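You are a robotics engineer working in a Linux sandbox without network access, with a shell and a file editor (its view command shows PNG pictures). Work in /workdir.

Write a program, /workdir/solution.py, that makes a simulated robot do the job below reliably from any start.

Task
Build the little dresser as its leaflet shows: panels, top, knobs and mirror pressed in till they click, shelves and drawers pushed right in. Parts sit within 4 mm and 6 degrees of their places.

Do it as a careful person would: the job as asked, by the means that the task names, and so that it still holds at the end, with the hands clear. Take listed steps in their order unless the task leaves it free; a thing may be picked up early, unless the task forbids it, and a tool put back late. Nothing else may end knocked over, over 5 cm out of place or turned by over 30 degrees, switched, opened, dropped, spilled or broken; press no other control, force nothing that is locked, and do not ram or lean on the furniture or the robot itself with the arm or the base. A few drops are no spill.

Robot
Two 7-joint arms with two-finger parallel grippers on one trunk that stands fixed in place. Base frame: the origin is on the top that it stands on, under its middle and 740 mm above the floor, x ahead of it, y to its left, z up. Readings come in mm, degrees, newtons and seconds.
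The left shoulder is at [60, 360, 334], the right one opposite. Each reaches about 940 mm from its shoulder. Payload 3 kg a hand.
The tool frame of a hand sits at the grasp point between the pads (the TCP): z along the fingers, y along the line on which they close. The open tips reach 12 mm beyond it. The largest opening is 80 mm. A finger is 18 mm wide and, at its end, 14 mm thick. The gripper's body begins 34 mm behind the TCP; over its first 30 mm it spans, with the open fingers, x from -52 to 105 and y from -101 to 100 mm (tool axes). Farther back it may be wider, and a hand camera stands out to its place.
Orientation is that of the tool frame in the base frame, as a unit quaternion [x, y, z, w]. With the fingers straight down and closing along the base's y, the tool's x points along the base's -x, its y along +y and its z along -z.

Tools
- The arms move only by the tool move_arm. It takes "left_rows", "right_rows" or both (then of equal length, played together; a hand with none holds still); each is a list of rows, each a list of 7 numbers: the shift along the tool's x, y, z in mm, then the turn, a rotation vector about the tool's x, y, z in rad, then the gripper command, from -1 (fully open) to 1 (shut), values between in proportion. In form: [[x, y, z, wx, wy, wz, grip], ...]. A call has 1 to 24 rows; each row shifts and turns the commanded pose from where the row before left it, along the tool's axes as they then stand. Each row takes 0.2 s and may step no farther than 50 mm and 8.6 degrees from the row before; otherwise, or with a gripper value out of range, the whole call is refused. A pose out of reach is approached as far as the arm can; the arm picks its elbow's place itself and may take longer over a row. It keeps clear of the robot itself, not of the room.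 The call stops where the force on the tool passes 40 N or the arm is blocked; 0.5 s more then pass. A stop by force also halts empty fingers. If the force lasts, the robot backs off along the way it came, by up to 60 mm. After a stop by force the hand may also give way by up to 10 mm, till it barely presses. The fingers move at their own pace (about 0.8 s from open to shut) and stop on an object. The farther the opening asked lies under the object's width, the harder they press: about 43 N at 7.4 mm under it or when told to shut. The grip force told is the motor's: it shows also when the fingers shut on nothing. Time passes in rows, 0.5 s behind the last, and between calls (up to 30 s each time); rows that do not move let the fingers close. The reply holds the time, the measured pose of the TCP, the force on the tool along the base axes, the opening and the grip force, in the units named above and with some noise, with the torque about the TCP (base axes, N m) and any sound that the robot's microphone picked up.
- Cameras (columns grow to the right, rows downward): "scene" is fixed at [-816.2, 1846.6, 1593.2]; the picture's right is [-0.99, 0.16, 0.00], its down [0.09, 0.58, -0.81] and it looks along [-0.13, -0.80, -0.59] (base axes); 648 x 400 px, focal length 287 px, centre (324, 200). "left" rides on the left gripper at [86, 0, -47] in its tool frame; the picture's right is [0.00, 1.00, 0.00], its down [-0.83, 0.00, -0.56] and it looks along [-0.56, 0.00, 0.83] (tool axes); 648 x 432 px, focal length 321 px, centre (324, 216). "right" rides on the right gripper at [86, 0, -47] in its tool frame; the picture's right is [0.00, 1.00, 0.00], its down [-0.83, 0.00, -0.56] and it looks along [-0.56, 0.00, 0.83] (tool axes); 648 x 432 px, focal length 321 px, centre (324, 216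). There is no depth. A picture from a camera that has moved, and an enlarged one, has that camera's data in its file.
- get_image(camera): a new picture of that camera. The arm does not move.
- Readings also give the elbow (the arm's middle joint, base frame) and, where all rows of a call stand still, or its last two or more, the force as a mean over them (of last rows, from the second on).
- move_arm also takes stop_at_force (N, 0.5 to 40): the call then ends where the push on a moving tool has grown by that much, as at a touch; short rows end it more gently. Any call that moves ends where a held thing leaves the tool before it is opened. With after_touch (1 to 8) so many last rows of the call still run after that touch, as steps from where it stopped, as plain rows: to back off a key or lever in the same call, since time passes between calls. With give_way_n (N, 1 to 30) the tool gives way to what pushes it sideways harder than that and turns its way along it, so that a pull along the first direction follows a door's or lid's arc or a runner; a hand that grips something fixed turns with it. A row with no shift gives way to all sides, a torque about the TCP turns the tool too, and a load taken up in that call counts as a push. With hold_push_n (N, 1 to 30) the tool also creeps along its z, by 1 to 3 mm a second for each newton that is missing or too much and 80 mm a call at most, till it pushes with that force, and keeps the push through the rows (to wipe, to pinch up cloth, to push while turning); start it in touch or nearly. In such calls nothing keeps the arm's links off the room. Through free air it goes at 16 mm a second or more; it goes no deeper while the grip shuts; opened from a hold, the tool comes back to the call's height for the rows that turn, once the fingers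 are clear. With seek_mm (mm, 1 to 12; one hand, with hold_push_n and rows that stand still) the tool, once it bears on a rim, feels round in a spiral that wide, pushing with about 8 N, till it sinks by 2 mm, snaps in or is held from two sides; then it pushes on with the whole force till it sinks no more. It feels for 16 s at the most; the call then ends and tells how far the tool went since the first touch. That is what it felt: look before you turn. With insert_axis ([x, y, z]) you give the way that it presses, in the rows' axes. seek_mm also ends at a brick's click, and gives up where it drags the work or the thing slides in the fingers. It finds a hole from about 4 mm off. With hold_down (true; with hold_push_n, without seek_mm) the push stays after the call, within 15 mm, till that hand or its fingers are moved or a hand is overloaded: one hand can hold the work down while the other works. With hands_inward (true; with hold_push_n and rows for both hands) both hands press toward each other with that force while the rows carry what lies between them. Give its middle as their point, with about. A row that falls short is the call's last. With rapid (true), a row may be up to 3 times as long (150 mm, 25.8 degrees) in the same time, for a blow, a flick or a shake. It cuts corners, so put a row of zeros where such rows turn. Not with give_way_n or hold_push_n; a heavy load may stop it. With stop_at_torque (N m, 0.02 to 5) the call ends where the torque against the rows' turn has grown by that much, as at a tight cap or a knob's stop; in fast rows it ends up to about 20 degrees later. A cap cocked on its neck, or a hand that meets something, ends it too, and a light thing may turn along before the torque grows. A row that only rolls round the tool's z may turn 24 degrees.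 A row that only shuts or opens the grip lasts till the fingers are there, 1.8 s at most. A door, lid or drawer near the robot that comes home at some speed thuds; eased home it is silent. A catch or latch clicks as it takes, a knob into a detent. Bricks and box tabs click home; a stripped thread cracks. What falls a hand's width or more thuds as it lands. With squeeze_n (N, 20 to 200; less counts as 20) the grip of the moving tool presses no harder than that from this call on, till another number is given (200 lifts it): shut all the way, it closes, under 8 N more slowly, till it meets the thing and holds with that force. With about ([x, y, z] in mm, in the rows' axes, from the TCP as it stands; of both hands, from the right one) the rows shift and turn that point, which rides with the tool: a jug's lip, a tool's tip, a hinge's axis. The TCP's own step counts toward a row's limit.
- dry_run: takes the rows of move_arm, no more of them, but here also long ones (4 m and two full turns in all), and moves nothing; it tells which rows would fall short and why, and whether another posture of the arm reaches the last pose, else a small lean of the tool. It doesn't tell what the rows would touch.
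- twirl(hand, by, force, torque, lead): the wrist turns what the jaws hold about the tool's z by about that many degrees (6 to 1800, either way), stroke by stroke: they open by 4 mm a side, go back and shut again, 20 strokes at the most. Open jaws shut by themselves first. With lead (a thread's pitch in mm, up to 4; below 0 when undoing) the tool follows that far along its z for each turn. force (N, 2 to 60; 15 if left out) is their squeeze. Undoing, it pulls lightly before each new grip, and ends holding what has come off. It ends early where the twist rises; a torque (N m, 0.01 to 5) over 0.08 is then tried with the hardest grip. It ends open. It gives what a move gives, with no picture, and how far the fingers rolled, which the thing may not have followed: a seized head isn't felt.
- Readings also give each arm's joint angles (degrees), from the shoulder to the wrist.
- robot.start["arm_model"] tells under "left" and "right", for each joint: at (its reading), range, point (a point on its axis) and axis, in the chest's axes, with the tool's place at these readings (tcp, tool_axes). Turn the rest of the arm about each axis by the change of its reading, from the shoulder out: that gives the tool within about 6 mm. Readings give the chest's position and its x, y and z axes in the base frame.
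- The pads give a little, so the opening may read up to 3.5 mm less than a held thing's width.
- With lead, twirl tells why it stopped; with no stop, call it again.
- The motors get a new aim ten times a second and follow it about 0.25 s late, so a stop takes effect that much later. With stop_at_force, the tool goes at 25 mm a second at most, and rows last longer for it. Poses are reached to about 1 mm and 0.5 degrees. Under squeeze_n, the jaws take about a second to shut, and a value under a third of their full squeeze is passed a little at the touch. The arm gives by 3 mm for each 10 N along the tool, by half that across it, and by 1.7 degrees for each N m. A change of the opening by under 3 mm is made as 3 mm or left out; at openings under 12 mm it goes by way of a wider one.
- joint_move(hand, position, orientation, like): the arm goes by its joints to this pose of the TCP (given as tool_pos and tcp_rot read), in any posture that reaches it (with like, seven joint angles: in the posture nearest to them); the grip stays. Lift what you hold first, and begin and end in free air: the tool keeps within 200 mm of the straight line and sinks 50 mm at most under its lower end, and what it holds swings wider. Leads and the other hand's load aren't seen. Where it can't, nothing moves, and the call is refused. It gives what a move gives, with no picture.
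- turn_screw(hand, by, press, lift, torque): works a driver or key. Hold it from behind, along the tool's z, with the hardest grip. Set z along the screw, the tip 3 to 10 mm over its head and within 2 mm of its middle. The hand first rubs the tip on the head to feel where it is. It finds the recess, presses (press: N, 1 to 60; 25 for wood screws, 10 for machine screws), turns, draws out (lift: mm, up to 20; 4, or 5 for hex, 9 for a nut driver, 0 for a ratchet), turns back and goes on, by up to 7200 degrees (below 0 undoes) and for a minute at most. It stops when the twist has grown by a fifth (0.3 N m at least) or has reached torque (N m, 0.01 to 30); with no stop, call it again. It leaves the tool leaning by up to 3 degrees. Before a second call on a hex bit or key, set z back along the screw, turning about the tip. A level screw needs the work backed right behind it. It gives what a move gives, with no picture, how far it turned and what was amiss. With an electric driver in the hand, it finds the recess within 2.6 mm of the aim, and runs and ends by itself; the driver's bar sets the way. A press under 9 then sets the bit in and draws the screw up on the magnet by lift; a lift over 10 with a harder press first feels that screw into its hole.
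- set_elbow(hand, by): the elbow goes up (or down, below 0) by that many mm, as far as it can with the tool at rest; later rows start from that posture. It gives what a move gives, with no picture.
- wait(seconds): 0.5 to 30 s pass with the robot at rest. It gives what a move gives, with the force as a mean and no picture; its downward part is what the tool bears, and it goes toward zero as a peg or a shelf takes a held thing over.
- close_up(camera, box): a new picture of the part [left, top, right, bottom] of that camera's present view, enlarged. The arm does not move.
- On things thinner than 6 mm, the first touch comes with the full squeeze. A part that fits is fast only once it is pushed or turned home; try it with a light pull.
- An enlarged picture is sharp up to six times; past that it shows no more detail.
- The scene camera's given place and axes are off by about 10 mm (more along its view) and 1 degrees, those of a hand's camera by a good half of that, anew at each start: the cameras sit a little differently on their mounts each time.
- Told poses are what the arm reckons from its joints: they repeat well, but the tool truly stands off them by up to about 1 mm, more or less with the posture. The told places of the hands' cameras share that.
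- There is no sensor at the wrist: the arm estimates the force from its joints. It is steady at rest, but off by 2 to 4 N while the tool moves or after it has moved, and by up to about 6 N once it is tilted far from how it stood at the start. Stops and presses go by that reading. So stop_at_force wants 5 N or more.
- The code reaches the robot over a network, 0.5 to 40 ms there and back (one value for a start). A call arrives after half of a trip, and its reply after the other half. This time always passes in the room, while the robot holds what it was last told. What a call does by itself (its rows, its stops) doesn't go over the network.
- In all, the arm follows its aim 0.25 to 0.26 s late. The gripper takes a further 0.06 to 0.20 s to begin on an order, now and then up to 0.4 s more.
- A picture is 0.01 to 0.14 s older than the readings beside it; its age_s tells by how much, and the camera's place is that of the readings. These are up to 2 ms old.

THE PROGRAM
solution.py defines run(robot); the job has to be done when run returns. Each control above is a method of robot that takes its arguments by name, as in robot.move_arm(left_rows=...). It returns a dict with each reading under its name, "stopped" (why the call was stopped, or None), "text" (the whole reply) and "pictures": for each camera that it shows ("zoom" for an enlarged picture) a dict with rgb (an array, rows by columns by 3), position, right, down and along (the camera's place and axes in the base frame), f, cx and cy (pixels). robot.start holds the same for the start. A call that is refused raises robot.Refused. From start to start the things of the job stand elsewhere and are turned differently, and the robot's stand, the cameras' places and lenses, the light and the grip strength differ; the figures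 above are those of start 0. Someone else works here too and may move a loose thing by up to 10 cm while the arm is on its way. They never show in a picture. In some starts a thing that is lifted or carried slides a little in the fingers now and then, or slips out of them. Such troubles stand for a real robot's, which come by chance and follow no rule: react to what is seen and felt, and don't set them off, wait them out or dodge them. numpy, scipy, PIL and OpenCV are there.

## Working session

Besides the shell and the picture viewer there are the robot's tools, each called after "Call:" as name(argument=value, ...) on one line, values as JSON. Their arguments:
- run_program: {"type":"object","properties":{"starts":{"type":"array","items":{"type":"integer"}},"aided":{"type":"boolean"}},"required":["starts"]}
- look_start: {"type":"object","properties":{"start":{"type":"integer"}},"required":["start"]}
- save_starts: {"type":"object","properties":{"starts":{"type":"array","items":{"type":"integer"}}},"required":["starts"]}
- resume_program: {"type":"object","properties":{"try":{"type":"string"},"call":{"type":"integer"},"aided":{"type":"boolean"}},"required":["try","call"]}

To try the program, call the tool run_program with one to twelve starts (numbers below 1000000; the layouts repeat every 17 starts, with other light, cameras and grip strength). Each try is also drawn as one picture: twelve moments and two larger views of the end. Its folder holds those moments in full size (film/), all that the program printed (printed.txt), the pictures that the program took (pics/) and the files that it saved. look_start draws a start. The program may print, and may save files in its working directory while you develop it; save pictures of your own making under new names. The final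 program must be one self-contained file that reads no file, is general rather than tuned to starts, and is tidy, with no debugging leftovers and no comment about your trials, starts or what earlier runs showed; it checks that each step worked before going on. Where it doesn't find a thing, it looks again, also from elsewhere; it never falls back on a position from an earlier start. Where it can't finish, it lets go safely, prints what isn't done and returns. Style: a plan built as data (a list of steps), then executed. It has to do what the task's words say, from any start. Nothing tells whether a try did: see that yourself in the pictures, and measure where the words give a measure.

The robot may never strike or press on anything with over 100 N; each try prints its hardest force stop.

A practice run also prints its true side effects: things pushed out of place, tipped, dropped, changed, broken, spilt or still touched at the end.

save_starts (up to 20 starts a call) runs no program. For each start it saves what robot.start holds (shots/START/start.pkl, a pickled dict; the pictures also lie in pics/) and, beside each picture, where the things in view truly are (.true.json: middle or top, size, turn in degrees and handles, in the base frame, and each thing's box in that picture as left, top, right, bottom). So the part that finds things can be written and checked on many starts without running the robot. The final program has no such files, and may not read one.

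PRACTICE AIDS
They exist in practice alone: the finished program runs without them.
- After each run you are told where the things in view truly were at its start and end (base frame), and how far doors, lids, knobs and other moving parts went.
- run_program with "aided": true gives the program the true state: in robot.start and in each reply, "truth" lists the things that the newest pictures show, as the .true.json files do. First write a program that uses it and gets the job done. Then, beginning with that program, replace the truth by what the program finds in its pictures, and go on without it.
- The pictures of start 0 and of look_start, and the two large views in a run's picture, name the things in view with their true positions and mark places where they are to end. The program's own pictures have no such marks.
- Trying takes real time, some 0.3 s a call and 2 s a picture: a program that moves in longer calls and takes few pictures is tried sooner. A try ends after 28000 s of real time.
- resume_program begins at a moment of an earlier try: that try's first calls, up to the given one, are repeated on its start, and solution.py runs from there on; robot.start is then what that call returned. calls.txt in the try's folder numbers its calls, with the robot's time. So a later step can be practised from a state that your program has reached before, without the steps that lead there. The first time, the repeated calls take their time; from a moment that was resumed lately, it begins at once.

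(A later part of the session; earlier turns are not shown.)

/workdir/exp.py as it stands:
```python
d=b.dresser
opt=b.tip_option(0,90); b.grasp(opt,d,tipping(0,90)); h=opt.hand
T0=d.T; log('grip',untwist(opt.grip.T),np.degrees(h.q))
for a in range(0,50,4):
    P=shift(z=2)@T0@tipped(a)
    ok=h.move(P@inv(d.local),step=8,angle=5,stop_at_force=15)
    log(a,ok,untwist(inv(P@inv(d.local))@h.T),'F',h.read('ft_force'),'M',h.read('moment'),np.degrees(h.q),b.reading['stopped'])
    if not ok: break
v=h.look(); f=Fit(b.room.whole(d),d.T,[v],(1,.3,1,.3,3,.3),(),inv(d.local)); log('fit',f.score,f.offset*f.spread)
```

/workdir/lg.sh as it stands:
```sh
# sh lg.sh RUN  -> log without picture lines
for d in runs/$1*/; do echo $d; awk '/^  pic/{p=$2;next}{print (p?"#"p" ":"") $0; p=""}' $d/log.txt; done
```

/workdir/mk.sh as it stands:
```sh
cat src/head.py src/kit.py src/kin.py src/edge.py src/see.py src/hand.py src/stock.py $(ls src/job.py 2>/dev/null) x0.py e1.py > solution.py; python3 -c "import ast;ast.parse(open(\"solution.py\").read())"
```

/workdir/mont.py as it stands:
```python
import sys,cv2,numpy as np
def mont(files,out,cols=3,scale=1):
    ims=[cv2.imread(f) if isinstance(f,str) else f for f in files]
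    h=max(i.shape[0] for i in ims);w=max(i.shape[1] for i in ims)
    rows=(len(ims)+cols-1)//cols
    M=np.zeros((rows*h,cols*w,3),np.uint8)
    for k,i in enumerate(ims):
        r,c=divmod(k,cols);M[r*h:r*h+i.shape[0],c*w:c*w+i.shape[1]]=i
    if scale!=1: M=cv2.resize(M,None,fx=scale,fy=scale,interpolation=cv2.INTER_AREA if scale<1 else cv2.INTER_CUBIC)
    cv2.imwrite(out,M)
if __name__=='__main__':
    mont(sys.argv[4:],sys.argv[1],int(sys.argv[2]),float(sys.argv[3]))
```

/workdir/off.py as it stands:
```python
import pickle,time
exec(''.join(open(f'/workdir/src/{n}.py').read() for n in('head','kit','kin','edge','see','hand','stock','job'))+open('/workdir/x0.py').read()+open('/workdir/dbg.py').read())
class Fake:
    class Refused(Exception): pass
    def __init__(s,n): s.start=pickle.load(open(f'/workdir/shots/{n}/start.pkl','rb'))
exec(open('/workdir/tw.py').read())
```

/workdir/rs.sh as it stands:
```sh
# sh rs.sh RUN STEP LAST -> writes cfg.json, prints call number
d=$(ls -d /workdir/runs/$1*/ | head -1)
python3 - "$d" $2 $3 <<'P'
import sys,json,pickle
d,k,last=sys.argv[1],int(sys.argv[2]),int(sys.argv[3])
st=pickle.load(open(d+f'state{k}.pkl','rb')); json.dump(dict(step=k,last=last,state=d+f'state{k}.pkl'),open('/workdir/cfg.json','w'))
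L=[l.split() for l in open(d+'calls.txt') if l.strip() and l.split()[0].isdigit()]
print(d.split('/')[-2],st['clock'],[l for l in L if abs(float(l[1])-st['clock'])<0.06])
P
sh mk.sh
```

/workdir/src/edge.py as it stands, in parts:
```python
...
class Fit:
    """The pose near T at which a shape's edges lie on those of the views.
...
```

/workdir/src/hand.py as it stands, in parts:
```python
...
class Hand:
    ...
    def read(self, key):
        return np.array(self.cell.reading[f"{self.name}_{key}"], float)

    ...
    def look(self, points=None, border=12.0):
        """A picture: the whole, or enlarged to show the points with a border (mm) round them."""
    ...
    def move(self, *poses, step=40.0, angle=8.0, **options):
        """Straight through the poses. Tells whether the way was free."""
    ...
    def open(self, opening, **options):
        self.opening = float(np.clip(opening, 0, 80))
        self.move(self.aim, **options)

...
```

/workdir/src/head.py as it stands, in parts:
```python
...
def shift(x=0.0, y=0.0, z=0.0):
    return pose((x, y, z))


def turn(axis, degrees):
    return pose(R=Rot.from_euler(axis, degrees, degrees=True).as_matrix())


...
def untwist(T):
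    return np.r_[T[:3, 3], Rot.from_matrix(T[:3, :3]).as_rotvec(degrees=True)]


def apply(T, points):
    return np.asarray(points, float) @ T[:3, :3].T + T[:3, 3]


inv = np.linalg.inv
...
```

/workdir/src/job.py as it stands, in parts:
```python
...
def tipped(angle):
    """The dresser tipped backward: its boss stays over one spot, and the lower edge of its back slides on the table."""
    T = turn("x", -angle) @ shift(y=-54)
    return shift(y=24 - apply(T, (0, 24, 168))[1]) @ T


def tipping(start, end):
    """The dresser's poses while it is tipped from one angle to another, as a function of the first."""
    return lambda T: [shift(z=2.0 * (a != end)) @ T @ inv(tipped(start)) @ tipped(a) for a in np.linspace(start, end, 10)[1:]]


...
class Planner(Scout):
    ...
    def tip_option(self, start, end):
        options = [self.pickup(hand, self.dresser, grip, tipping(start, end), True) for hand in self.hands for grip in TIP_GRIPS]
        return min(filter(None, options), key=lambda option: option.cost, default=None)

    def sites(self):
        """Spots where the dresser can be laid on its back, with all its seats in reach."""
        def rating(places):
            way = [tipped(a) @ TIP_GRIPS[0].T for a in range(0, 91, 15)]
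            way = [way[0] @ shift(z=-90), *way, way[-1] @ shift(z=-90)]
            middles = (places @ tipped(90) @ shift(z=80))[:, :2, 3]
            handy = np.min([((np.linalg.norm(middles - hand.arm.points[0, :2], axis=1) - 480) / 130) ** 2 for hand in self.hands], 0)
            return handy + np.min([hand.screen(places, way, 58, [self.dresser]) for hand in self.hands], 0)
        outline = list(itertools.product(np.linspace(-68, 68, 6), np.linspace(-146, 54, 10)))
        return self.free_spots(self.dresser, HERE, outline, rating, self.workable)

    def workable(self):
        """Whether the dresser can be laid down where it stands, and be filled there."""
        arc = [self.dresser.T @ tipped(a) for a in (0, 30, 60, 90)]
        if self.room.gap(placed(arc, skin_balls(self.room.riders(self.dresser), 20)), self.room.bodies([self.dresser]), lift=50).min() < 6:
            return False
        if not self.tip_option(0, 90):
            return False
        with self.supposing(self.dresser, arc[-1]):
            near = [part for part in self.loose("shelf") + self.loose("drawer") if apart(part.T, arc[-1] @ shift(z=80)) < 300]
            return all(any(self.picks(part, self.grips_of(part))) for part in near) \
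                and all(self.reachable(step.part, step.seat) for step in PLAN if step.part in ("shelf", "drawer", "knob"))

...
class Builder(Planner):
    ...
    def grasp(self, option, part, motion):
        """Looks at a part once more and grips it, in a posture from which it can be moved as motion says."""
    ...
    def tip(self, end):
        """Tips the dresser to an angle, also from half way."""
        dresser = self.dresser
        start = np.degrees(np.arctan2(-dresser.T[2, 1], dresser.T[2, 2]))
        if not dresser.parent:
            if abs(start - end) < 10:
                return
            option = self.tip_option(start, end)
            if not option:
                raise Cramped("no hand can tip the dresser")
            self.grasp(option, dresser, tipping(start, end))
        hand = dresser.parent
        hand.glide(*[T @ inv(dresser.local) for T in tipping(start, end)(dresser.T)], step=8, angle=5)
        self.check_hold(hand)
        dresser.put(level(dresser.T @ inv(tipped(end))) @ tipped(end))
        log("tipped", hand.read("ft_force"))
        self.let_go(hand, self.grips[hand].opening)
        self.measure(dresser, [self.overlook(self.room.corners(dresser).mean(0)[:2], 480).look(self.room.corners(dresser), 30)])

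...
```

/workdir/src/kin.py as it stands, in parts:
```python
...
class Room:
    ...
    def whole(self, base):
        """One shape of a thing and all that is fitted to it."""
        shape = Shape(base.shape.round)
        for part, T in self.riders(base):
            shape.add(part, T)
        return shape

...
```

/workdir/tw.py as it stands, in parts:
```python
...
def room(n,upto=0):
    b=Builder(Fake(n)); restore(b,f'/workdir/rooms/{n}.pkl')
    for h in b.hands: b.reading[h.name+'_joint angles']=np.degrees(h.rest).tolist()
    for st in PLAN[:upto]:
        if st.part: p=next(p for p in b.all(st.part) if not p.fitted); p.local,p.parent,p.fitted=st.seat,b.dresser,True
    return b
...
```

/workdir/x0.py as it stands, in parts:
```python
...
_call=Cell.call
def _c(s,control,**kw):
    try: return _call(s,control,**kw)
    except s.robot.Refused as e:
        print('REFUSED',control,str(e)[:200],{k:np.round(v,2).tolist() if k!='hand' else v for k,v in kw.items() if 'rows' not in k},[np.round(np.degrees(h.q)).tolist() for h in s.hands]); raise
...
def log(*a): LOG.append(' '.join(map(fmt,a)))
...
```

```bash
cd /workdir && rm exp.py && python3 - <<'E'
s=open('src/job.py').read()
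s=s.replace('''    """The dresser tipped backward: its boss stays over one spot, and the lower edge of its back slides on the table."""
    T = turn("x", -angle) @ shift(y=-54)
    return shift(y=24 - apply(T, (0, 24, 168))[1]) @ T
''','''    """The dresser tipped about the lower edge of its back. Where it leans too far to wedge, that edge slides forward to save room."""
    return shift(y=np.interp(angle, (50, 90), (54, -114))) @ turn("x", -angle) @ shift(y=-54)
''')
s=s.replace("shift(z=2.0 * (a != end))","shift(z=1.5 * (a != end))")
s=s.replace("np.linspace(-146, 54, 10)","np.linspace(-116, 54, 9)")
s=s.replace("for a in (0, 30, 60, 90)]","for a in (0, 30, 50, 65, 78, 90)]")
s=s.replace("for a in range(0, 91, 15)]","for a in (0, 17, 33, 50, 63, 77, 90)]")
s=s.replace("step=8, angle=5)\n        self.check_hold","step=8, angle=5, stop_at_force=22)\n        self.check_hold")
open('src/job.py','w').write(s)
E
cat virt.py v2.sh; sh rs.sh 030 5 8
```

```text
exec(open('off.py').read())
import sys,signal
class Virtual(Builder):
    def carry(s,o,part):
        s.latest=part
        s.out.append(f"{part.name[:3]}{o.hand.name[0].upper()}{o.cost:.0f}"+('*' if o.spot.seat is None else ''))
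        part.put(s.lead(part,o.spot,0),None if o.spot.seat is None else s.dresser); part.fitted=o.spot.seat is not None and not o.grip.short
    def push_home(s,part):
        s.out[-1]+='p'+s.push_option(part).hand.name[0].upper(); part.fitted=True
    def stand_clear(s): pass
    def tip(s,e):
        a=90-e; o=s.tip_option(a,e)
        if not o: raise Trouble('no tip')
        s.out.append(f'tip{o.hand.name[0].upper()}{o.cost:.0f}'); s.dresser.put(tipping(a,e)(s.dresser.T)[-1])
def _al(*a): raise Trouble('timeout')
signal.signal(signal.SIGALRM,_al)
def virtual(n,first=1,last=99,limit=60):
    b=room(n,first); b.__class__=Virtual; b.out=[]
    for k,st in list(enumerate(PLAN))[first:last+1]:
        t=time.time(); signal.alarm(limit)
        try:
            b.room.assume(True)
            try: st.action(b)
            except Trouble as e:
                if 'timeout' in str(e): raise
                b.out.append('LOW'); b.room.assume(False); st.action(b)
        except Trouble as e: b.out.append(f'!!{k} {e} {time.time()-t:.0f}s'); break
        finally: signal.alarm(0)
        if time.time()-t>5: b.out.append(f'({time.time()-t:.0f}s)')
    dump(b,f'/workdir/rooms/v{n}.pkl'); print(n,' '.join(b.out),flush=True); return b
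if __name__=='__main__':
    for n in sys.argv[1].split(','): virtual(int(n),*map(int,sys.argv[2:]))
export OMP_NUM_THREADS=1 OPENBLAS_NUM_THREADS=1
A=$1; B=$2; shift; shift
(timeout 560 python3 virt.py $A $@ > a.txt 2>&1 &  timeout 560 python3 virt.py $B $@ > b.txt 2>&1; wait); cat a.txt b.txt
030_start8 245.0 [['240', '245.0', 's', 'move_arm']]
```

```bash
cd /workdir && sh v2.sh 0,1,2,3,4,5,6,7 8,9,10,11,12,13,14,15 5 6 60
```

```text
0 pliR7* (14s) tipR2
1 pliR7* (12s) tipR2
2 pliR8* (13s) tipR3
3 pliR9* (7s) tipR4
4 pliL10* (12s) tipL3
5 pliR8* (9s) tipR2
6 pliR8* (9s) tipR3
7 pliR7* (8s) tipR2
8 tipR4
9 pliR8* (12s) tipR2
10 pliR7* (7s) tipR2
11 pliR7* (8s) tipR2
12 pliR7* (18s) tipR2
13 pliR7* (9s) tipR2
14 pliL8* tipR3
15 pliR7* (14s) tipR2
```

Call:
resume_program(try="030_start8", call=240)

```text
start 8: the program ran to its end; ended at 365 s after 110 calls; force stops 0; side effects: none; picture: runs/032_start8/film.png
truly, at the start (base frame, mm): dresser plinth middle [373.0, 94.0, 9.0], turned 28.0 degrees; slide-in shelf middle [465.0, 300.0, 49.0], turned 15.0 degrees; slide-in shelf middle [476.0, 261.0, 49.0], turned 15.0 degrees; little drawer middle [436.0, -121.0, 19.0], turned 177.0 degrees; little drawer middle [229.0, -240.0, 19.0], turned -157.0 degrees; back panel middle [434.0, 419.0, 80.0], turned 15.0 degrees; side panel middle [444.0, 380.0, 80.0], turned -75.0 degrees; side panel middle [455.0, 340.0, 80.0], turned -75.0 degrees; dresser top middle [262.0, 284.0, 14.0], turned -21.0 degrees; drawer knob middle [475.0, -296.0, 8.0], turned 109.0 degrees; round mirror middle [486.0, 221.0, 57.0], turned 15.0 degrees; dresser leaflet middle [628.0, -66.0, 133.0], turned -89.0 degrees; panel block middle [460.0, 320.0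, 10.0], turned -75.0 degrees; knob block middle [430.0, -230.0, 9.0], turned -90.0 degrees; dish divider middle [265.0, 495.0, 35.0], turned -180.0 degrees; dish divider middle [265.0, 535.0, 35.0], turned -180.0 degrees
truly, at the end (base frame, mm): dresser plinth middle [414.0, 4.0, 54.0], turned 26.0 degrees; slide-in shelf middle [375.0, 86.0, 57.0], turned 26.0 degrees; slide-in shelf middle [392.0, 49.0, 57.0], turned 26.0 degrees; little drawer middle [264.0, -89.0, 19.0], turned 149.0 degrees; little drawer middle [436.0, -121.0, 19.0], turned 177.0 degrees; little drawer middle [229.0, -240.0, 19.0], turned -157.0 degrees; back panel middle [384.0, 67.0, 10.0], turned 26.0 degrees; side panel middle [437.0, 93.0, 57.0], turned -154.0 degrees; side panel middle [330.0, 41.0, 57.0], turned -154.0 degrees; dresser top middle [351.0, 135.0, 54.0], turned 26.0 degrees; drawer knob middle [382.0, -291.0, 8.0], turned -75.0 degrees; drawer knob middle [408.0, -192.0, 8.0], turned 178.0 degrees; drawer knob middle [475.0, -296.0, 8.0], turned 109.0 degrees; round mirror middle [486.0, 221.0, 57.0], turned 15.0 degrees; panel block middle [460.0, 320.0, 10.0], turned -75.0 degrees; dresser leaflet middle [628.0, -66.0, 133.0], turned -89.0 degrees
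lay it on its back: the right hand did not get where it should
lay it on its back: the right hand did not get where it should
```

```bash
cd /workdir && sh lg.sh 032 | tail -60
```

```text
runs/032_start8/
== 5 stand the dresser where there is room
done 5 True clock 245.00 cpu 2.18
== 6 lay it on its back
#1 measure plinth 0.86 [0.4 0.2 0.4 0.0 -0.1 0.1] [0.1 0.2 0.2]
grip plinth right 45.60 [0.1 0.3 0.2 0.1 0.0 -0.1]
TROUBLE the right hand did not get where it should
TROUBLE the right hand did not get where it should
tipped [3.3 2.3 2.0]
#2 measure plinth 0.52 [-2.4 -2.5 0.1 0.0 -0.0 -2.4] [0.1 0.1 0.1]
done 6 True clock 294.10 cpu 1.33
== 7 slide shelf 1 in
carry shelf left 3.82 [0.0 0.0 82.0 0.0 180.0 0.0] False
#3 measure panel block 0.69 [-0.6 0.2 -0.2 0.0 -0.0 0.2] [0.1 0.1 0.1]
in block 0.68 [0.1 -0.1 0.0 -0.0 -0.0 -0.0]
grip shelf left 3.50 [0.4 -0.4 -0.4 -0.0 -0.1 -0.0]
#4 measure plinth 0.72 [-4.3 -2.3 -0.1 0.0 -0.1 -0.2] [0.0 0.1 0.0]
#5 in hand shelf 0.78 [0.3 0.0 -0.0 0.1 -0.4 0.0]
#6 in hand shelf 0.76 [-0.0 0.0 0.0 -0.2 -0.1 -0.1]
measure plinth 0.72 [0.1 -0.1 0.2 -0.0 -0.1 0.0] [0.0 0.0 0.0]
entered True 82.16 [-0.3 0.3 0.4]
  press 8.66 1.40 []
  press 6.86 1.30 []
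  press 5.56 1.50 []
  press 5.36 4.10 []
  press 5.26 9.40 []
in -0.63 []
done 7 True clock 330.20 cpu 1.81
== 8 slide shelf 2 in
carry shelf left 3.77 [0.0 0.0 82.0 0.0 180.0 0.0] False
#7 measure panel block 0.69 [-0.1 -0.0 -0.1 0.0 -0.0 -0.1] [0.1 0.1 0.1]
in block 0.70 [0.0 -0.0 0.0 -0.0 -0.0 0.0]
grip shelf left 3.50 [0.0 -0.6 0.2 -0.4 -0.1 0.0]
#8 measure plinth 0.67 [-0.1 -0.2 -0.2 0.0 -0.0 0.2] [0.1 0.1 0.0]
#9 in hand shelf 0.75 [0.1 0.0 -0.2 -0.0 -0.4 0.0]
#10 in hand shelf 0.75 [0.1 0.0 -0.1 -0.1 -0.0 -0.0]
measure plinth 0.68 [0.1 -0.1 -0.0 0.0 -0.1 -0.0] [0.0 0.0 0.0]
entered True 82.06 [0.2 -0.2 1.0]
  press 8.16 0.90 []
  press 6.96 1.40 []
  press 5.76 1.90 []
  press 5.46 5.80 []
  press 5.46 8.80 []
  press 5.36 14.70 []
in -0.43 []
done 8 True clock 365.50 cpu 1.75
```

```bash
cd /workdir && cat > exp.py <<'E'
d=b.dresser
opt=b.tip_option(0,90); b.grasp(opt,d,tipping(0,90)); h=opt.hand
T0=d.T
for a in [10,20,30,40,50]+list(range(53,91,3)):
    P=shift(z=1.5)@T0@tipped(a)
    ok=h.move(P@inv(d.local),step=8,angle=5,stop_at_force=25)
    log(a,ok,untwist(inv(P)@h.T@d.local@shift(0,24,168)@inv(shift(0,24,168)))[3:],(h.T-P@inv(d.local))[:3,3],'F',h.read('ft_force'),'M',h.read('moment'),np.degrees(h.q),b.reading['stopped'])
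    if not ok: break
v=h.look(); f=Fit(b.room.whole(d),d.T,[v],(1,.3,1,.3,3,.3),(),inv(d.local)); log('fit',f.score,f.offset*f.spread)
E
sh rs.sh 030 6 5; sed -n '/^25[0-9]/p;/^26[0-5]/p' runs/032_start8/calls.txt | tr '\n' ';'
```

```text
030_start8 245.0 [['240', '245.0', 's', 'move_arm']]
250 259.5 s move_arm;251 259.5 s dry_run;252 260.7 s move_arm;253 260.7 s get_image;254 261.7 s move_arm;255 263.4 s move_arm;256 265.1 s move_arm;257 272.0 s move_arm;258 273.4 s move_arm;259 279.6 s move_arm;260 280.7 s move_arm;261 281.8 s move_arm;262 282.8 s move_arm;263 284.4 s joint_move;264 286.6 s joint_move;265 288.2 s joint_move;
```

Call:
resume_program(try="030_start8", call=240)

```text
start 8: the program ran to its end; ended at 282 s after 35 calls; force stops 0; side effects: dr top is still touched; picture: runs/033_start8/film.png
truly, at the start (base frame, mm): dresser plinth middle [373.0, 94.0, 9.0], turned 28.0 degrees; slide-in shelf middle [465.0, 300.0, 49.0], turned 15.0 degrees; slide-in shelf middle [476.0, 261.0, 49.0], turned 15.0 degrees; little drawer middle [436.0, -121.0, 19.0], turned 177.0 degrees; little drawer middle [229.0, -240.0, 19.0], turned -157.0 degrees; back panel middle [434.0, 419.0, 80.0], turned 15.0 degrees; side panel middle [444.0, 380.0, 80.0], turned -75.0 degrees; side panel middle [455.0, 340.0, 80.0], turned -75.0 degrees; dresser top middle [262.0, 284.0, 14.0], turned -21.0 degrees; drawer knob middle [475.0, -296.0, 8.0], turned 109.0 degrees; round mirror middle [486.0, 221.0, 57.0], turned 15.0 degrees; dresser leaflet middle [628.0, -66.0, 133.0], turned -89.0 degrees; panel block middle [460.0, 320.0, 10.0], turned -75.0 degrees; knob block middle [430.0, -230.0, 9.0], turned -90.0 degrees; dish divider middle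 [265.0, 495.0, 35.0], turned -180.0 degrees; dish divider middle [265.0, 535.0, 35.0], turned -180.0 degrees
truly, at the end (base frame, mm): dresser plinth middle [423.0, 4.0, 54.0], turned 29.0 degrees; slide-in shelf middle [465.0, 300.0, 49.0], turned 15.0 degrees; slide-in shelf middle [476.0, 261.0, 49.0], turned 15.0 degrees; little drawer middle [264.0, -89.0, 19.0], turned 149.0 degrees; little drawer middle [436.0, -121.0, 19.0], turned 177.0 degrees; little drawer middle [229.0, -240.0, 19.0], turned -157.0 degrees; back panel middle [389.0, 66.0, 12.0], turned 29.0 degrees; side panel middle [442.0, 93.0, 59.0], turned -151.0 degrees; side panel middle [338.0, 37.0, 59.0], turned -151.0 degrees; dresser top middle [354.0, 131.0, 58.0], turned 29.0 degrees; round mirror middle [486.0, 221.0, 57.0], turned 15.0 degrees; panel block middle [460.0, 320.0, 10.0], turned -75.0 degrees; dresser leaflet middle [628.0, -66.0, 133.0], turned -89.0 degrees; dish divider middle [265.0, 495.0, 35.0], turned -180.0 degrees; dish divider middle [265.0, 535.0, 35.0], turned -180.0 degrees; brush cup middle [155.0, 507.0, 23.0], turned -90.0 degrees
```

```bash
cd /workdir && sh lg.sh 033 | tail -22 | cut -c1-230
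```

```text
runs/033_start8/
#1 measure plinth 0.85 [0.4 0.3 0.4 0.0 -0.1 0.2] [0.1 0.2 0.2]
grip plinth right 45.60 [-0.0 0.2 0.0 -0.1 -0.1 -0.1]
10 True [0.3 0.0 0.2] [0.3 -0.3 -1.5] F [-1.2 1.6 -3.4] M [-0.1 -0.2 0.0] [-22.3 59.4 73.3 129.7 -43.5 25.6 -44.8] None
20 True [0.5 -0.2 -0.1] [-0.4 -0.2 -1.1] F [1.3 0.6 -4.3] M [0.3 0.1 0.0] [-12.9 51.5 70.5 125.5 -43.7 29.5 -37.3] None
30 True [0.4 -0.0 0.2] [-0.1 -0.7 -0.5] F [4.2 1.6 -2.1] M [-0.0 0.3 0.2] [-2.0 46.7 66.0 119.5 -44.0 36.8 -31.3] None
40 True [0.3 0.0 -0.1] [-0.1 -0.5 0.1] F [0.6 3.6 -0.4] M [0.1 0.2 0.1] [10.0 45.1 60.2 111.9 -45.2 46.0 -26.0] None
50 True [0.2 0.0 -0.1] [0.2 -0.7 0.3] F [2.8 0.0 0.5] M [-0.0 0.5 0.1] [22.0 46.8 54.2 102.9 -47.0 56.9 -22.4] None
53 True [0.4 0.2 -0.1] [-0.5 0.4 0.7] F [0.9 4.0 2.4] M [-0.3 0.4 0.0] [23.7 46.9 52.9 101.8 -47.4 59.4 -22.0] None
56 True [0.2 -0.0 0.1] [-1.1 0.6 0.6] F [-0.4 3.1 1.8] M [-0.2 0.3 0.0] [25.4 47.1 51.5 100.8 -48.0 62.0 -21.7] None
59 True [0.2 0.0 0.1] [-0.7 1.1 1.0] F [-0.5 3.8 3.7] M [-0.1 0.1 0.0] [26.9 47.3 50.2 99.9 -48.6 64.3 -21.4] None
62 True [-0.1 0.1 -0.0] [-0.3 -0.1 0.6] F [1.6 3.6 0.3] M [-0.3 0.5 0.0] [28.6 47.5 48.6 99.1 -49.4 66.8 -20.9] None
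65 True [-0.4 0.1 0.1] [-0.4 0.5 0.1] F [1.5 1.8 -0.5] M [-0.3 0.2 -0.1] [30.3 48.1 47.1 98.0 -50.1 69.4 -20.6] None
68 True [-0.2 0.2 0.1] [-0.6 0.6 0.3] F [1.3 4.6 0.7] M [-0.3 0.4 -0.0] [31.1 49.2 46.7 97.1 -51.7 72.1 -19.8] None
71 True [-0.1 -0.0 0.2] [-0.7 0.0 0.7] F [-0.5 3.9 1.6] M [-0.5 0.3 0.0] [32.3 49.6 45.3 96.6 -52.5 74.0 -19.7] None
74 True [-0.3 0.0 0.2] [0.1 -0.4 -0.1] F [3.3 1.4 -0.4] M [-0.6 0.3 -0.1] [33.9 50.4 43.7 95.6 -53.3 76.3 -19.4] None
77 True [-0.2 0.1 0.2] [-0.7 0.1 -0.2] F [2.1 1.7 -3.0] M [0.1 0.4 -0.0] [35.3 51.1 42.2 94.9 -54.0 78.3 -19.1] None
80 True [-0.2 0.3 0.1] [-0.4 0.1 -0.3] F [2.8 3.3 1.7] M [-0.5 0.5 -0.1] [36.6 51.9 40.7 94.2 -54.7 80.1 -18.7] None
83 True [-0.4 0.0 0.1] [-0.8 0.7 -0.8] F [1.4 2.0 1.6] M [-0.2 0.4 -0.0] [38.1 52.9 39.1 93.4 -55.6 82.1 -18.6] None
86 True [0.0 0.3 0.1] [-0.7 0.2 -0.3] F [2.9 2.8 -1.4] M [-0.7 0.4 -0.1] [39.0 53.6 37.7 92.9 -56.3 83.6 -18.3] None
89 True [0.1 0.2 0.1] [-0.1 0.1 -0.1] F [2.8 1.4 -2.3] M [-0.2 0.5 -0.2] [40.2 54.6 36.2 92.4 -57.2 85.3 -18.1] None
#2 fit 0.84 [-0.1 0.1 0.7 0.1 -0.1 0.1]
```

```bash
cd /workdir && rm exp.py && python3 - <<'E'
s=open('x0.py').read()
s=s.replace("    try: return _call(s,control,**kw)\n","""    try:
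        r=_call(s,control,**kw)
        if r['stopped']: log('  STOP',r['clock'],r['stopped'][:130].replace('the readings are from after the stop',''),kw.get('stop_at_force'))
        odd=[x for x in r['text'].split('\\n') if not any(x.startswith(p) for p in('left','right','chest','head','clock','stop','heard: snap'))]
        if odd and control!='joint_move': log('  TEXT',r['clock'],[x[:150] for x in odd])
        return r
""")
open('x0.py','w').write(s)
E
sh rs.sh 030 6 6; cat lg.sh
```

```text
030_start8 245.0 [['240', '245.0', 's', 'move_arm']]
# sh lg.sh RUN  -> log without picture lines
for d in runs/$1*/; do echo $d; awk '/^  pic/{p=$2;next}{print (p?"#"p" ":"") $0; p=""}' $d/log.txt; done
```

Call:
resume_program(try="030_start8", call=240)

```text
start 8: the program ran to its end; ended at 292 s after 33 calls; force stops 0; side effects: none; picture: runs/034_start8/film.png
truly, at the start (base frame, mm): dresser plinth middle [373.0, 94.0, 9.0], turned 28.0 degrees; slide-in shelf middle [465.0, 300.0, 49.0], turned 15.0 degrees; slide-in shelf middle [476.0, 261.0, 49.0], turned 15.0 degrees; little drawer middle [436.0, -121.0, 19.0], turned 177.0 degrees; little drawer middle [229.0, -240.0, 19.0], turned -157.0 degrees; back panel middle [434.0, 419.0, 80.0], turned 15.0 degrees; side panel middle [444.0, 380.0, 80.0], turned -75.0 degrees; side panel middle [455.0, 340.0, 80.0], turned -75.0 degrees; dresser top middle [262.0, 284.0, 14.0], turned -21.0 degrees; drawer knob middle [475.0, -296.0, 8.0], turned 109.0 degrees; round mirror middle [486.0, 221.0, 57.0], turned 15.0 degrees; dresser leaflet middle [628.0, -66.0, 133.0], turned -89.0 degrees; panel block middle [460.0, 320.0, 10.0], turned -75.0 degrees; knob block middle [430.0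, -230.0, 9.0], turned -90.0 degrees; dish divider middle [265.0, 495.0, 35.0], turned -180.0 degrees; dish divider middle [265.0, 535.0, 35.0], turned -180.0 degrees
truly, at the end (base frame, mm): dresser plinth middle [425.0, 2.0, 54.0], turned 29.0 degrees; slide-in shelf middle [465.0, 300.0, 49.0], turned 15.0 degrees; slide-in shelf middle [476.0, 261.0, 49.0], turned 15.0 degrees; little drawer middle [264.0, -89.0, 19.0], turned 149.0 degrees; little drawer middle [436.0, -121.0, 19.0], turned 177.0 degrees; little drawer middle [229.0, -240.0, 19.0], turned -157.0 degrees; back panel middle [391.0, 63.0, 10.0], turned 29.0 degrees; side panel middle [443.0, 91.0, 57.0], turned -151.0 degrees; side panel middle [339.0, 34.0, 57.0], turned -151.0 degrees; dresser top middle [355.0, 129.0, 54.0], turned 29.0 degrees; drawer knob middle [382.0, -291.0, 8.0], turned -75.0 degrees; drawer knob middle [408.0, -192.0, 8.0], turned 178.0 degrees; drawer knob middle [475.0, -296.0, 8.0], turned 109.0 degrees; round mirror middle [486.0, 221.0, 57.0], turned 15.0 degrees; dresser leaflet middle [628.0, -66.0, 133.0], turned -89.0 degrees
```

```bash
cd /workdir && sh lg.sh 034 | tail -22 | cut -c1-330
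```

```text
runs/034_start8/
== 6 lay it on its back
#1 measure plinth 0.86 [0.3 0.2 0.4 0.0 -0.1 0.1] [0.1 0.2 0.2]
grip plinth right 45.60 [0.0 -0.0 0.5 0.2 -0.1 0.2]
tipped [2.7 2.9 -1.0]
#2 measure plinth 0.79 [0.4 -0.7 0.1 0.0 -0.0 0.2] [0.1 0.1 0.1]
done 6 True clock 291.90 cpu 1.35
```

```bash
cd /workdir && sed -i "s/kw.get('stop_at_force'))/kw.get('stop_at_force'),*[x for h in s.hands if h.name+'_rows' in kw for x in (np.degrees(h.q),untwist(h.T),h.read('ft_force'))])/" x0.py && sh rs.sh 030 5 6
```

```text
030_start8 245.0 [['240', '245.0', 's', 'move_arm']]
```

Call:
resume_program(try="030_start8", call=240)

```text
start 8: the program ran to its end; ended at 296 s after 35 calls; force stops 0; side effects: none; picture: runs/035_start8/film.png
truly, at the start (base frame, mm): dresser plinth middle [373.0, 94.0, 9.0], turned 28.0 degrees; slide-in shelf middle [465.0, 300.0, 49.0], turned 15.0 degrees; slide-in shelf middle [476.0, 261.0, 49.0], turned 15.0 degrees; little drawer middle [436.0, -121.0, 19.0], turned 177.0 degrees; little drawer middle [229.0, -240.0, 19.0], turned -157.0 degrees; back panel middle [434.0, 419.0, 80.0], turned 15.0 degrees; side panel middle [444.0, 380.0, 80.0], turned -75.0 degrees; side panel middle [455.0, 340.0, 80.0], turned -75.0 degrees; dresser top middle [262.0, 284.0, 14.0], turned -21.0 degrees; drawer knob middle [475.0, -296.0, 8.0], turned 109.0 degrees; round mirror middle [486.0, 221.0, 57.0], turned 15.0 degrees; dresser leaflet middle [628.0, -66.0, 133.0], turned -89.0 degrees; panel block middle [460.0, 320.0, 10.0], turned -75.0 degrees; knob block middle [430.0, -230.0, 9.0], turned -90.0 degrees; dish divider middle [265.0, 495.0, 35.0], turned -180.0 degrees; dish divider middle [265.0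, 535.0, 35.0], turned -180.0 degrees
truly, at the end (base frame, mm): dresser plinth middle [424.0, 1.0, 54.0], turned 29.0 degrees; slide-in shelf middle [465.0, 300.0, 49.0], turned 15.0 degrees; slide-in shelf middle [476.0, 261.0, 49.0], turned 15.0 degrees; little drawer middle [264.0, -89.0, 19.0], turned 149.0 degrees; little drawer middle [436.0, -121.0, 19.0], turned 177.0 degrees; little drawer middle [229.0, -240.0, 19.0], turned -157.0 degrees; back panel middle [391.0, 62.0, 10.0], turned 29.0 degrees; side panel middle [443.0, 90.0, 57.0], turned -151.0 degrees; side panel middle [339.0, 33.0, 57.0], turned -151.0 degrees; dresser top middle [355.0, 128.0, 54.0], turned 29.0 degrees; drawer knob middle [382.0, -291.0, 8.0], turned -75.0 degrees; drawer knob middle [408.0, -192.0, 8.0], turned 178.0 degrees; drawer knob middle [475.0, -296.0, 8.0], turned 109.0 degrees; round mirror middle [486.0, 221.0, 57.0], turned 15.0 degrees; dresser leaflet middle [628.0, -66.0, 133.0], turned -89.0 degrees
```

```bash
cd /workdir && sh lg.sh 035 | tail -22 | cut -c1-400
```

```text
runs/035_start8/
== 5 stand the dresser where there is room
done 5 True clock 245.00 cpu 2.02
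== 6 lay it on its back
#1 measure plinth 0.86 [0.2 0.4 0.3 0.0 -0.1 0.1] [0.1 0.2 0.2]
grip plinth right 45.60 [1.0 0.4 0.0 -0.2 0.1 -0.2]
tipped [3.1 2.5 -1.7]
#2 measure plinth 0.80 [0.6 -0.1 0.1 -0.0 -0.0 -0.0] [0.1 0.1 0.1]
done 6 True clock 296.40 cpu 1.34
```

```bash
cd /workdir && python3 - <<'E'
s=open('src/job.py').read()
s=s.replace("np.interp(angle, (50, 90), (54, -114))","np.interp(angle, (60, 90), (54, -54))")
s=s.replace("np.linspace(-116, 54, 9)","np.linspace(-56, 120, 9)")
s=s.replace("for a in (0, 30, 50, 65, 78, 90)]","for a in (0, 30, 60, 70, 80, 90)]")
s=s.replace("for a in (0, 17, 33, 50, 63, 77, 90)]","for a in range(0, 91, 15)]")
open('src/job.py','w').write(s)
E
sh v2.sh 0,1,2,3,4,5,6,7 8,9,10,11,12,13,14,15 5 6 60;  sh rs.sh 032 9 11
```

```text
0 pliR7* (12s) tipR2
1 pliL7* (10s) tipR2
2 pliR7* (9s) tipR2
3 pliR9* tipR4
4 pliL10* (12s) tipL3
5 pliR8* (8s) tipR3
6 pliR8* (11s) tipR2
7 pliR7* (9s) tipR3
8 pliR7* (11s) tipR2
9 pliR7* (11s) tipR2
10 pliL7* (6s) tipR2
11 pliR7* (7s) tipR2
12 pliR7* (17s) tipR2
13 pliR7* (6s) tipR2
14 pliL9* (6s) tipL3
15 tipL5
032_start8 365.5 [['350', '365.5', 's', 'move_arm']]
```

Call:
resume_program(try="032_start8", call=350)

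```text
start 8: the program ran to its end; ended at 465 s after 94 calls; force stops 0; side effects: dr drawer2 is still touched; picture: runs/036_start8/film.png
truly, at the start (base frame, mm): dresser plinth middle [373.0, 94.0, 9.0], turned 28.0 degrees; slide-in shelf middle [465.0, 300.0, 49.0], turned 15.0 degrees; slide-in shelf middle [476.0, 261.0, 49.0], turned 15.0 degrees; little drawer middle [436.0, -121.0, 19.0], turned 177.0 degrees; little drawer middle [229.0, -240.0, 19.0], turned -157.0 degrees; back panel middle [434.0, 419.0, 80.0], turned 15.0 degrees; side panel middle [444.0, 380.0, 80.0], turned -75.0 degrees; side panel middle [455.0, 340.0, 80.0], turned -75.0 degrees; dresser top middle [262.0, 284.0, 14.0], turned -21.0 degrees; drawer knob middle [475.0, -296.0, 8.0], turned 109.0 degrees; round mirror middle [486.0, 221.0, 57.0], turned 15.0 degrees; dresser leaflet middle [628.0, -66.0, 133.0], turned -89.0 degrees; panel block middle [460.0, 320.0, 10.0], turned -75.0 degrees; knob block middle [430.0, -230.0, 9.0], turned -90.0 degrees; dish divider middle [265.0, 495.0, 35.0], turned -180.0 degrees; dish divider middle [265.0, 535.0, 35.0], turned -180.0 degrees
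truly, at the end (base frame, mm): dresser plinth middle [479.0, -96.0, 54.0], turned 29.0 degrees; slide-in shelf middle [375.0, 85.0, 44.0], turned 26.0 degrees; slide-in shelf middle [392.0, 49.0, 44.0], turned 26.0 degrees; little drawer middle [264.0, -89.0, 19.0], turned 149.0 degrees; little drawer middle [458.0, -181.0, 19.0], turned 180.0 degrees; little drawer middle [113.0, -174.0, 44.0], turned -135.0 degrees; back panel middle [446.0, -35.0, 10.0], turned 29.0 degrees; side panel middle [498.0, -7.0, 57.0], turned -151.0 degrees; side panel middle [394.0, -63.0, 57.0], turned -151.0 degrees; dresser top middle [410.0, 31.0, 54.0], turned 29.0 degrees; drawer knob middle [382.0, -299.0, 8.0], turned -169.0 degrees; drawer knob middle [410.0, -234.0, 8.0], turned -90.0 degrees; drawer knob middle [475.0, -296.0, 8.0], turned 109.0 degrees; round mirror middle [486.0, 221.0, 57.0], turned 15.0 degrees; knob block middle [433.0, -258.0, 9.0], turned -80.0 degrees; pink corner tray middle [292.0, -440.0, 15.0], turned -90.0 degrees
push drawer 1 in: the drawer does not come down on the table
push drawer 1 in: the drawer does not come down on the table
push drawer 1 in: the drawer does not come down on the table
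push drawer 1 in: the drawer does not come down on the table
push drawer 1 in: the drawer does not come down on the table
push drawer 1 in: the drawer does not come down on the table
push drawer 1 in: the drawer does not come down on the table
FAILED 9
```

```bash
cd /workdir && sh lg.sh 036 | cut -c1-260
```

```text
runs/036_start8/
== 9 push drawer 1 in
carry drawer left 8.71 [-50.0 27.0 -26.4 80.2 -80.2 61.5] [84.0 -150.8 88.9 -0.0 -0.0 -120.0]
#1 measure drawer 0.76 [-0.9 -0.5 0.3 -0.0 0.0 -0.1] [0.1 0.1 0.1]
grip drawer left 2.30 [0.0 0.3 -0.4 0.0 -0.0 0.1]
#2 in hand drawer 0.87 [0.1 0.2 -0.2 0.2 0.2 -0.2]
  STOP 398.00 stopped in row 6 (left hand): the force on the tool changed by as much as was asked; the commanded pose now lies on the row's line 10 [66.8 52.2 -0.9 91.2 36.0 105.1 20.3] [132.1 -121.0 69.2 -28.2 -102.4 -21.0] [0.5 0.7 0.9]
set down [-0.3 -0.7 7.0 0.0 -0.3 -0.3]
TROUBLE the drawer does not come down on the table
carry drawer left 3.62 [-49.8 27.3 -26.4 80.1 -80.6 61.3] [86.9 -146.9 88.9 -0.0 -0.0 -135.0]
#3 in hand drawer 0.09 [-0.8 -0.1 -0.7 0.0 -0.1 -0.1]
in hand drawer 0.09 [-15.8 -0.0 2.5 -0.0 -7.5 -0.1]
  STOP 407.10 stopped in row 6 (left hand): the force on the tool changed by as much as was asked; the commanded pose now lies on the row's line 10 [67.5 59.1 2.4 77.3 24.2 114.0 19.1] [141.4 -131.0 69.3 -41.3 -99.1 -31.5] [0.9 0.2 1.9]
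set down [0.0 -0.1 6.7 0.1 0.1 0.0]
TROUBLE the drawer does not come down on the table
carry drawer left 3.49 [-49.8 27.3 -26.4 80.1 -80.6 61.3] [86.9 -146.9 88.9 -0.0 -0.0 -135.0]
#4 in hand drawer 0.11 [1.0 0.0 3.5 -0.0 0.2 -0.1]
in hand drawer 0.23 [5.5 0.1 5.6 -0.1 -1.7 0.1]
  STOP 417.90 stopped in row 6 (left hand): the force on the tool changed by as much as was asked; the commanded pose now lies on the row's line 10 [66.4 59.2 3.9 77.2 23.4 113.8 19.5] [141.3 -131.5 69.5 -41.6 -99.0 -31.2] [2.0 -1.2 1.5]
set down [0.2 0.1 7.2 0.2 -0.3 -0.1]
TROUBLE the drawer does not come down on the table
carry drawer left 3.49 [-49.8 27.3 -26.4 80.1 -80.6 61.3] [86.9 -146.9 88.9 -0.0 -0.0 -135.0]
#5 in hand drawer 0.11 [-1.6 -0.1 0.3 0.0 0.5 -0.2]
in hand drawer 0.08 [-17.0 0.0 4.1 -0.1 -7.3 -0.0]
  STOP 430.10 stopped in row 5 (left hand): the force on the tool changed by as much as was asked; the commanded pose now lies on the row's line 10 [66.6 59.2 3.7 77.2 23.4 114.0 19.7] [141.4 -130.7 69.6 -41.5 -99.0 -31.6] [0.5 -0.5 0.8]
set down [-0.3 -0.4 7.1 0.0 0.1 -0.2]
TROUBLE the drawer does not come down on the table
carry drawer left 3.49 [-49.8 27.3 -26.4 80.1 -80.6 61.3] [86.9 -146.9 88.9 -0.0 -0.0 -135.0]
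#6 in hand drawer 0.10 [1.7 -0.0 2.7 0.1 -0.6 -0.1]
in hand drawer 0.09 [-15.7 -0.0 3.0 -0.0 -7.8 -0.1]
  STOP 442.30 stopped in row 5 (left hand): the force on the tool changed by as much as was asked; the commanded pose now lies on the row's line 10 [65.5 59.3 5.1 77.2 22.8 113.6 20.3] [141.8 -131.1 69.6 -41.3 -99.1 -31.3] [0.0 -0.2 1.6]
set down [-0.2 0.3 7.1 0.1 -0.0 0.1]
TROUBLE the drawer does not come down on the table
carry drawer left 3.50 [-49.8 27.3 -26.4 80.1 -80.6 61.3] [86.9 -146.9 88.9 -0.0 -0.0 -135.0]
#7 in hand drawer 0.06 [0.5 0.0 1.8 0.0 -1.1 -0.0]
in hand drawer 0.21 [7.8 0.1 5.1 -0.1 -0.0 0.1]
  STOP 454.50 stopped in row 6 (left hand): the force on the tool changed by as much as was asked; the commanded pose now lies on the row's line 10 [66.0 59.4 4.4 77.0 23.2 113.9 20.1] [141.4 -131.7 69.6 -41.3 -99.0 -31.5] [0.5 0.4 1.2]
set down [0.5 0.5 7.2 -0.1 0.0 -0.0]
TROUBLE the drawer does not come down on the table
carry drawer left 3.50 [-49.8 27.3 -26.4 80.1 -80.6 61.3] [86.9 -146.9 88.9 -0.0 -0.0 -135.0]
#8 in hand drawer 0.10 [2.4 0.0 1.5 -0.1 0.2 0.1]
in hand drawer 0.07 [-15.9 -0.0 3.1 -0.0 -7.2 -0.0]
  STOP 464.70 stopped in row 6 (left hand): the force on the tool changed by as much as was asked; the commanded pose now lies on the row's line 10 [66.2 59.4 4.2 77.0 23.3 113.9 19.9] [141.7 -131.5 69.6 -41.3 -99.1 -31.5] [0.2 -0.1 3.0]
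set down [0.1 0.5 7.0 0.1 0.1 0.0]
TROUBLE the drawer does not come down on the table
done 9 False clock 464.70 cpu 12.19
```

```bash
cd /workdir && cat vv.py | head -20; python3 vv.py 036 2 0.8 v001 v002 v003 v004
```

```text
import pickle,sys,glob
from mont import mont
ims=[pickle.load(open(f,'rb'))['rgb'][...,::-1] for t in sys.argv[4:] for f in sorted(glob.glob(f'runs/{sys.argv[1]}*/{t}.pkl'))]
mont(ims,'pics/m1.png',int(sys.argv[2]),float(sys.argv[3]))
```

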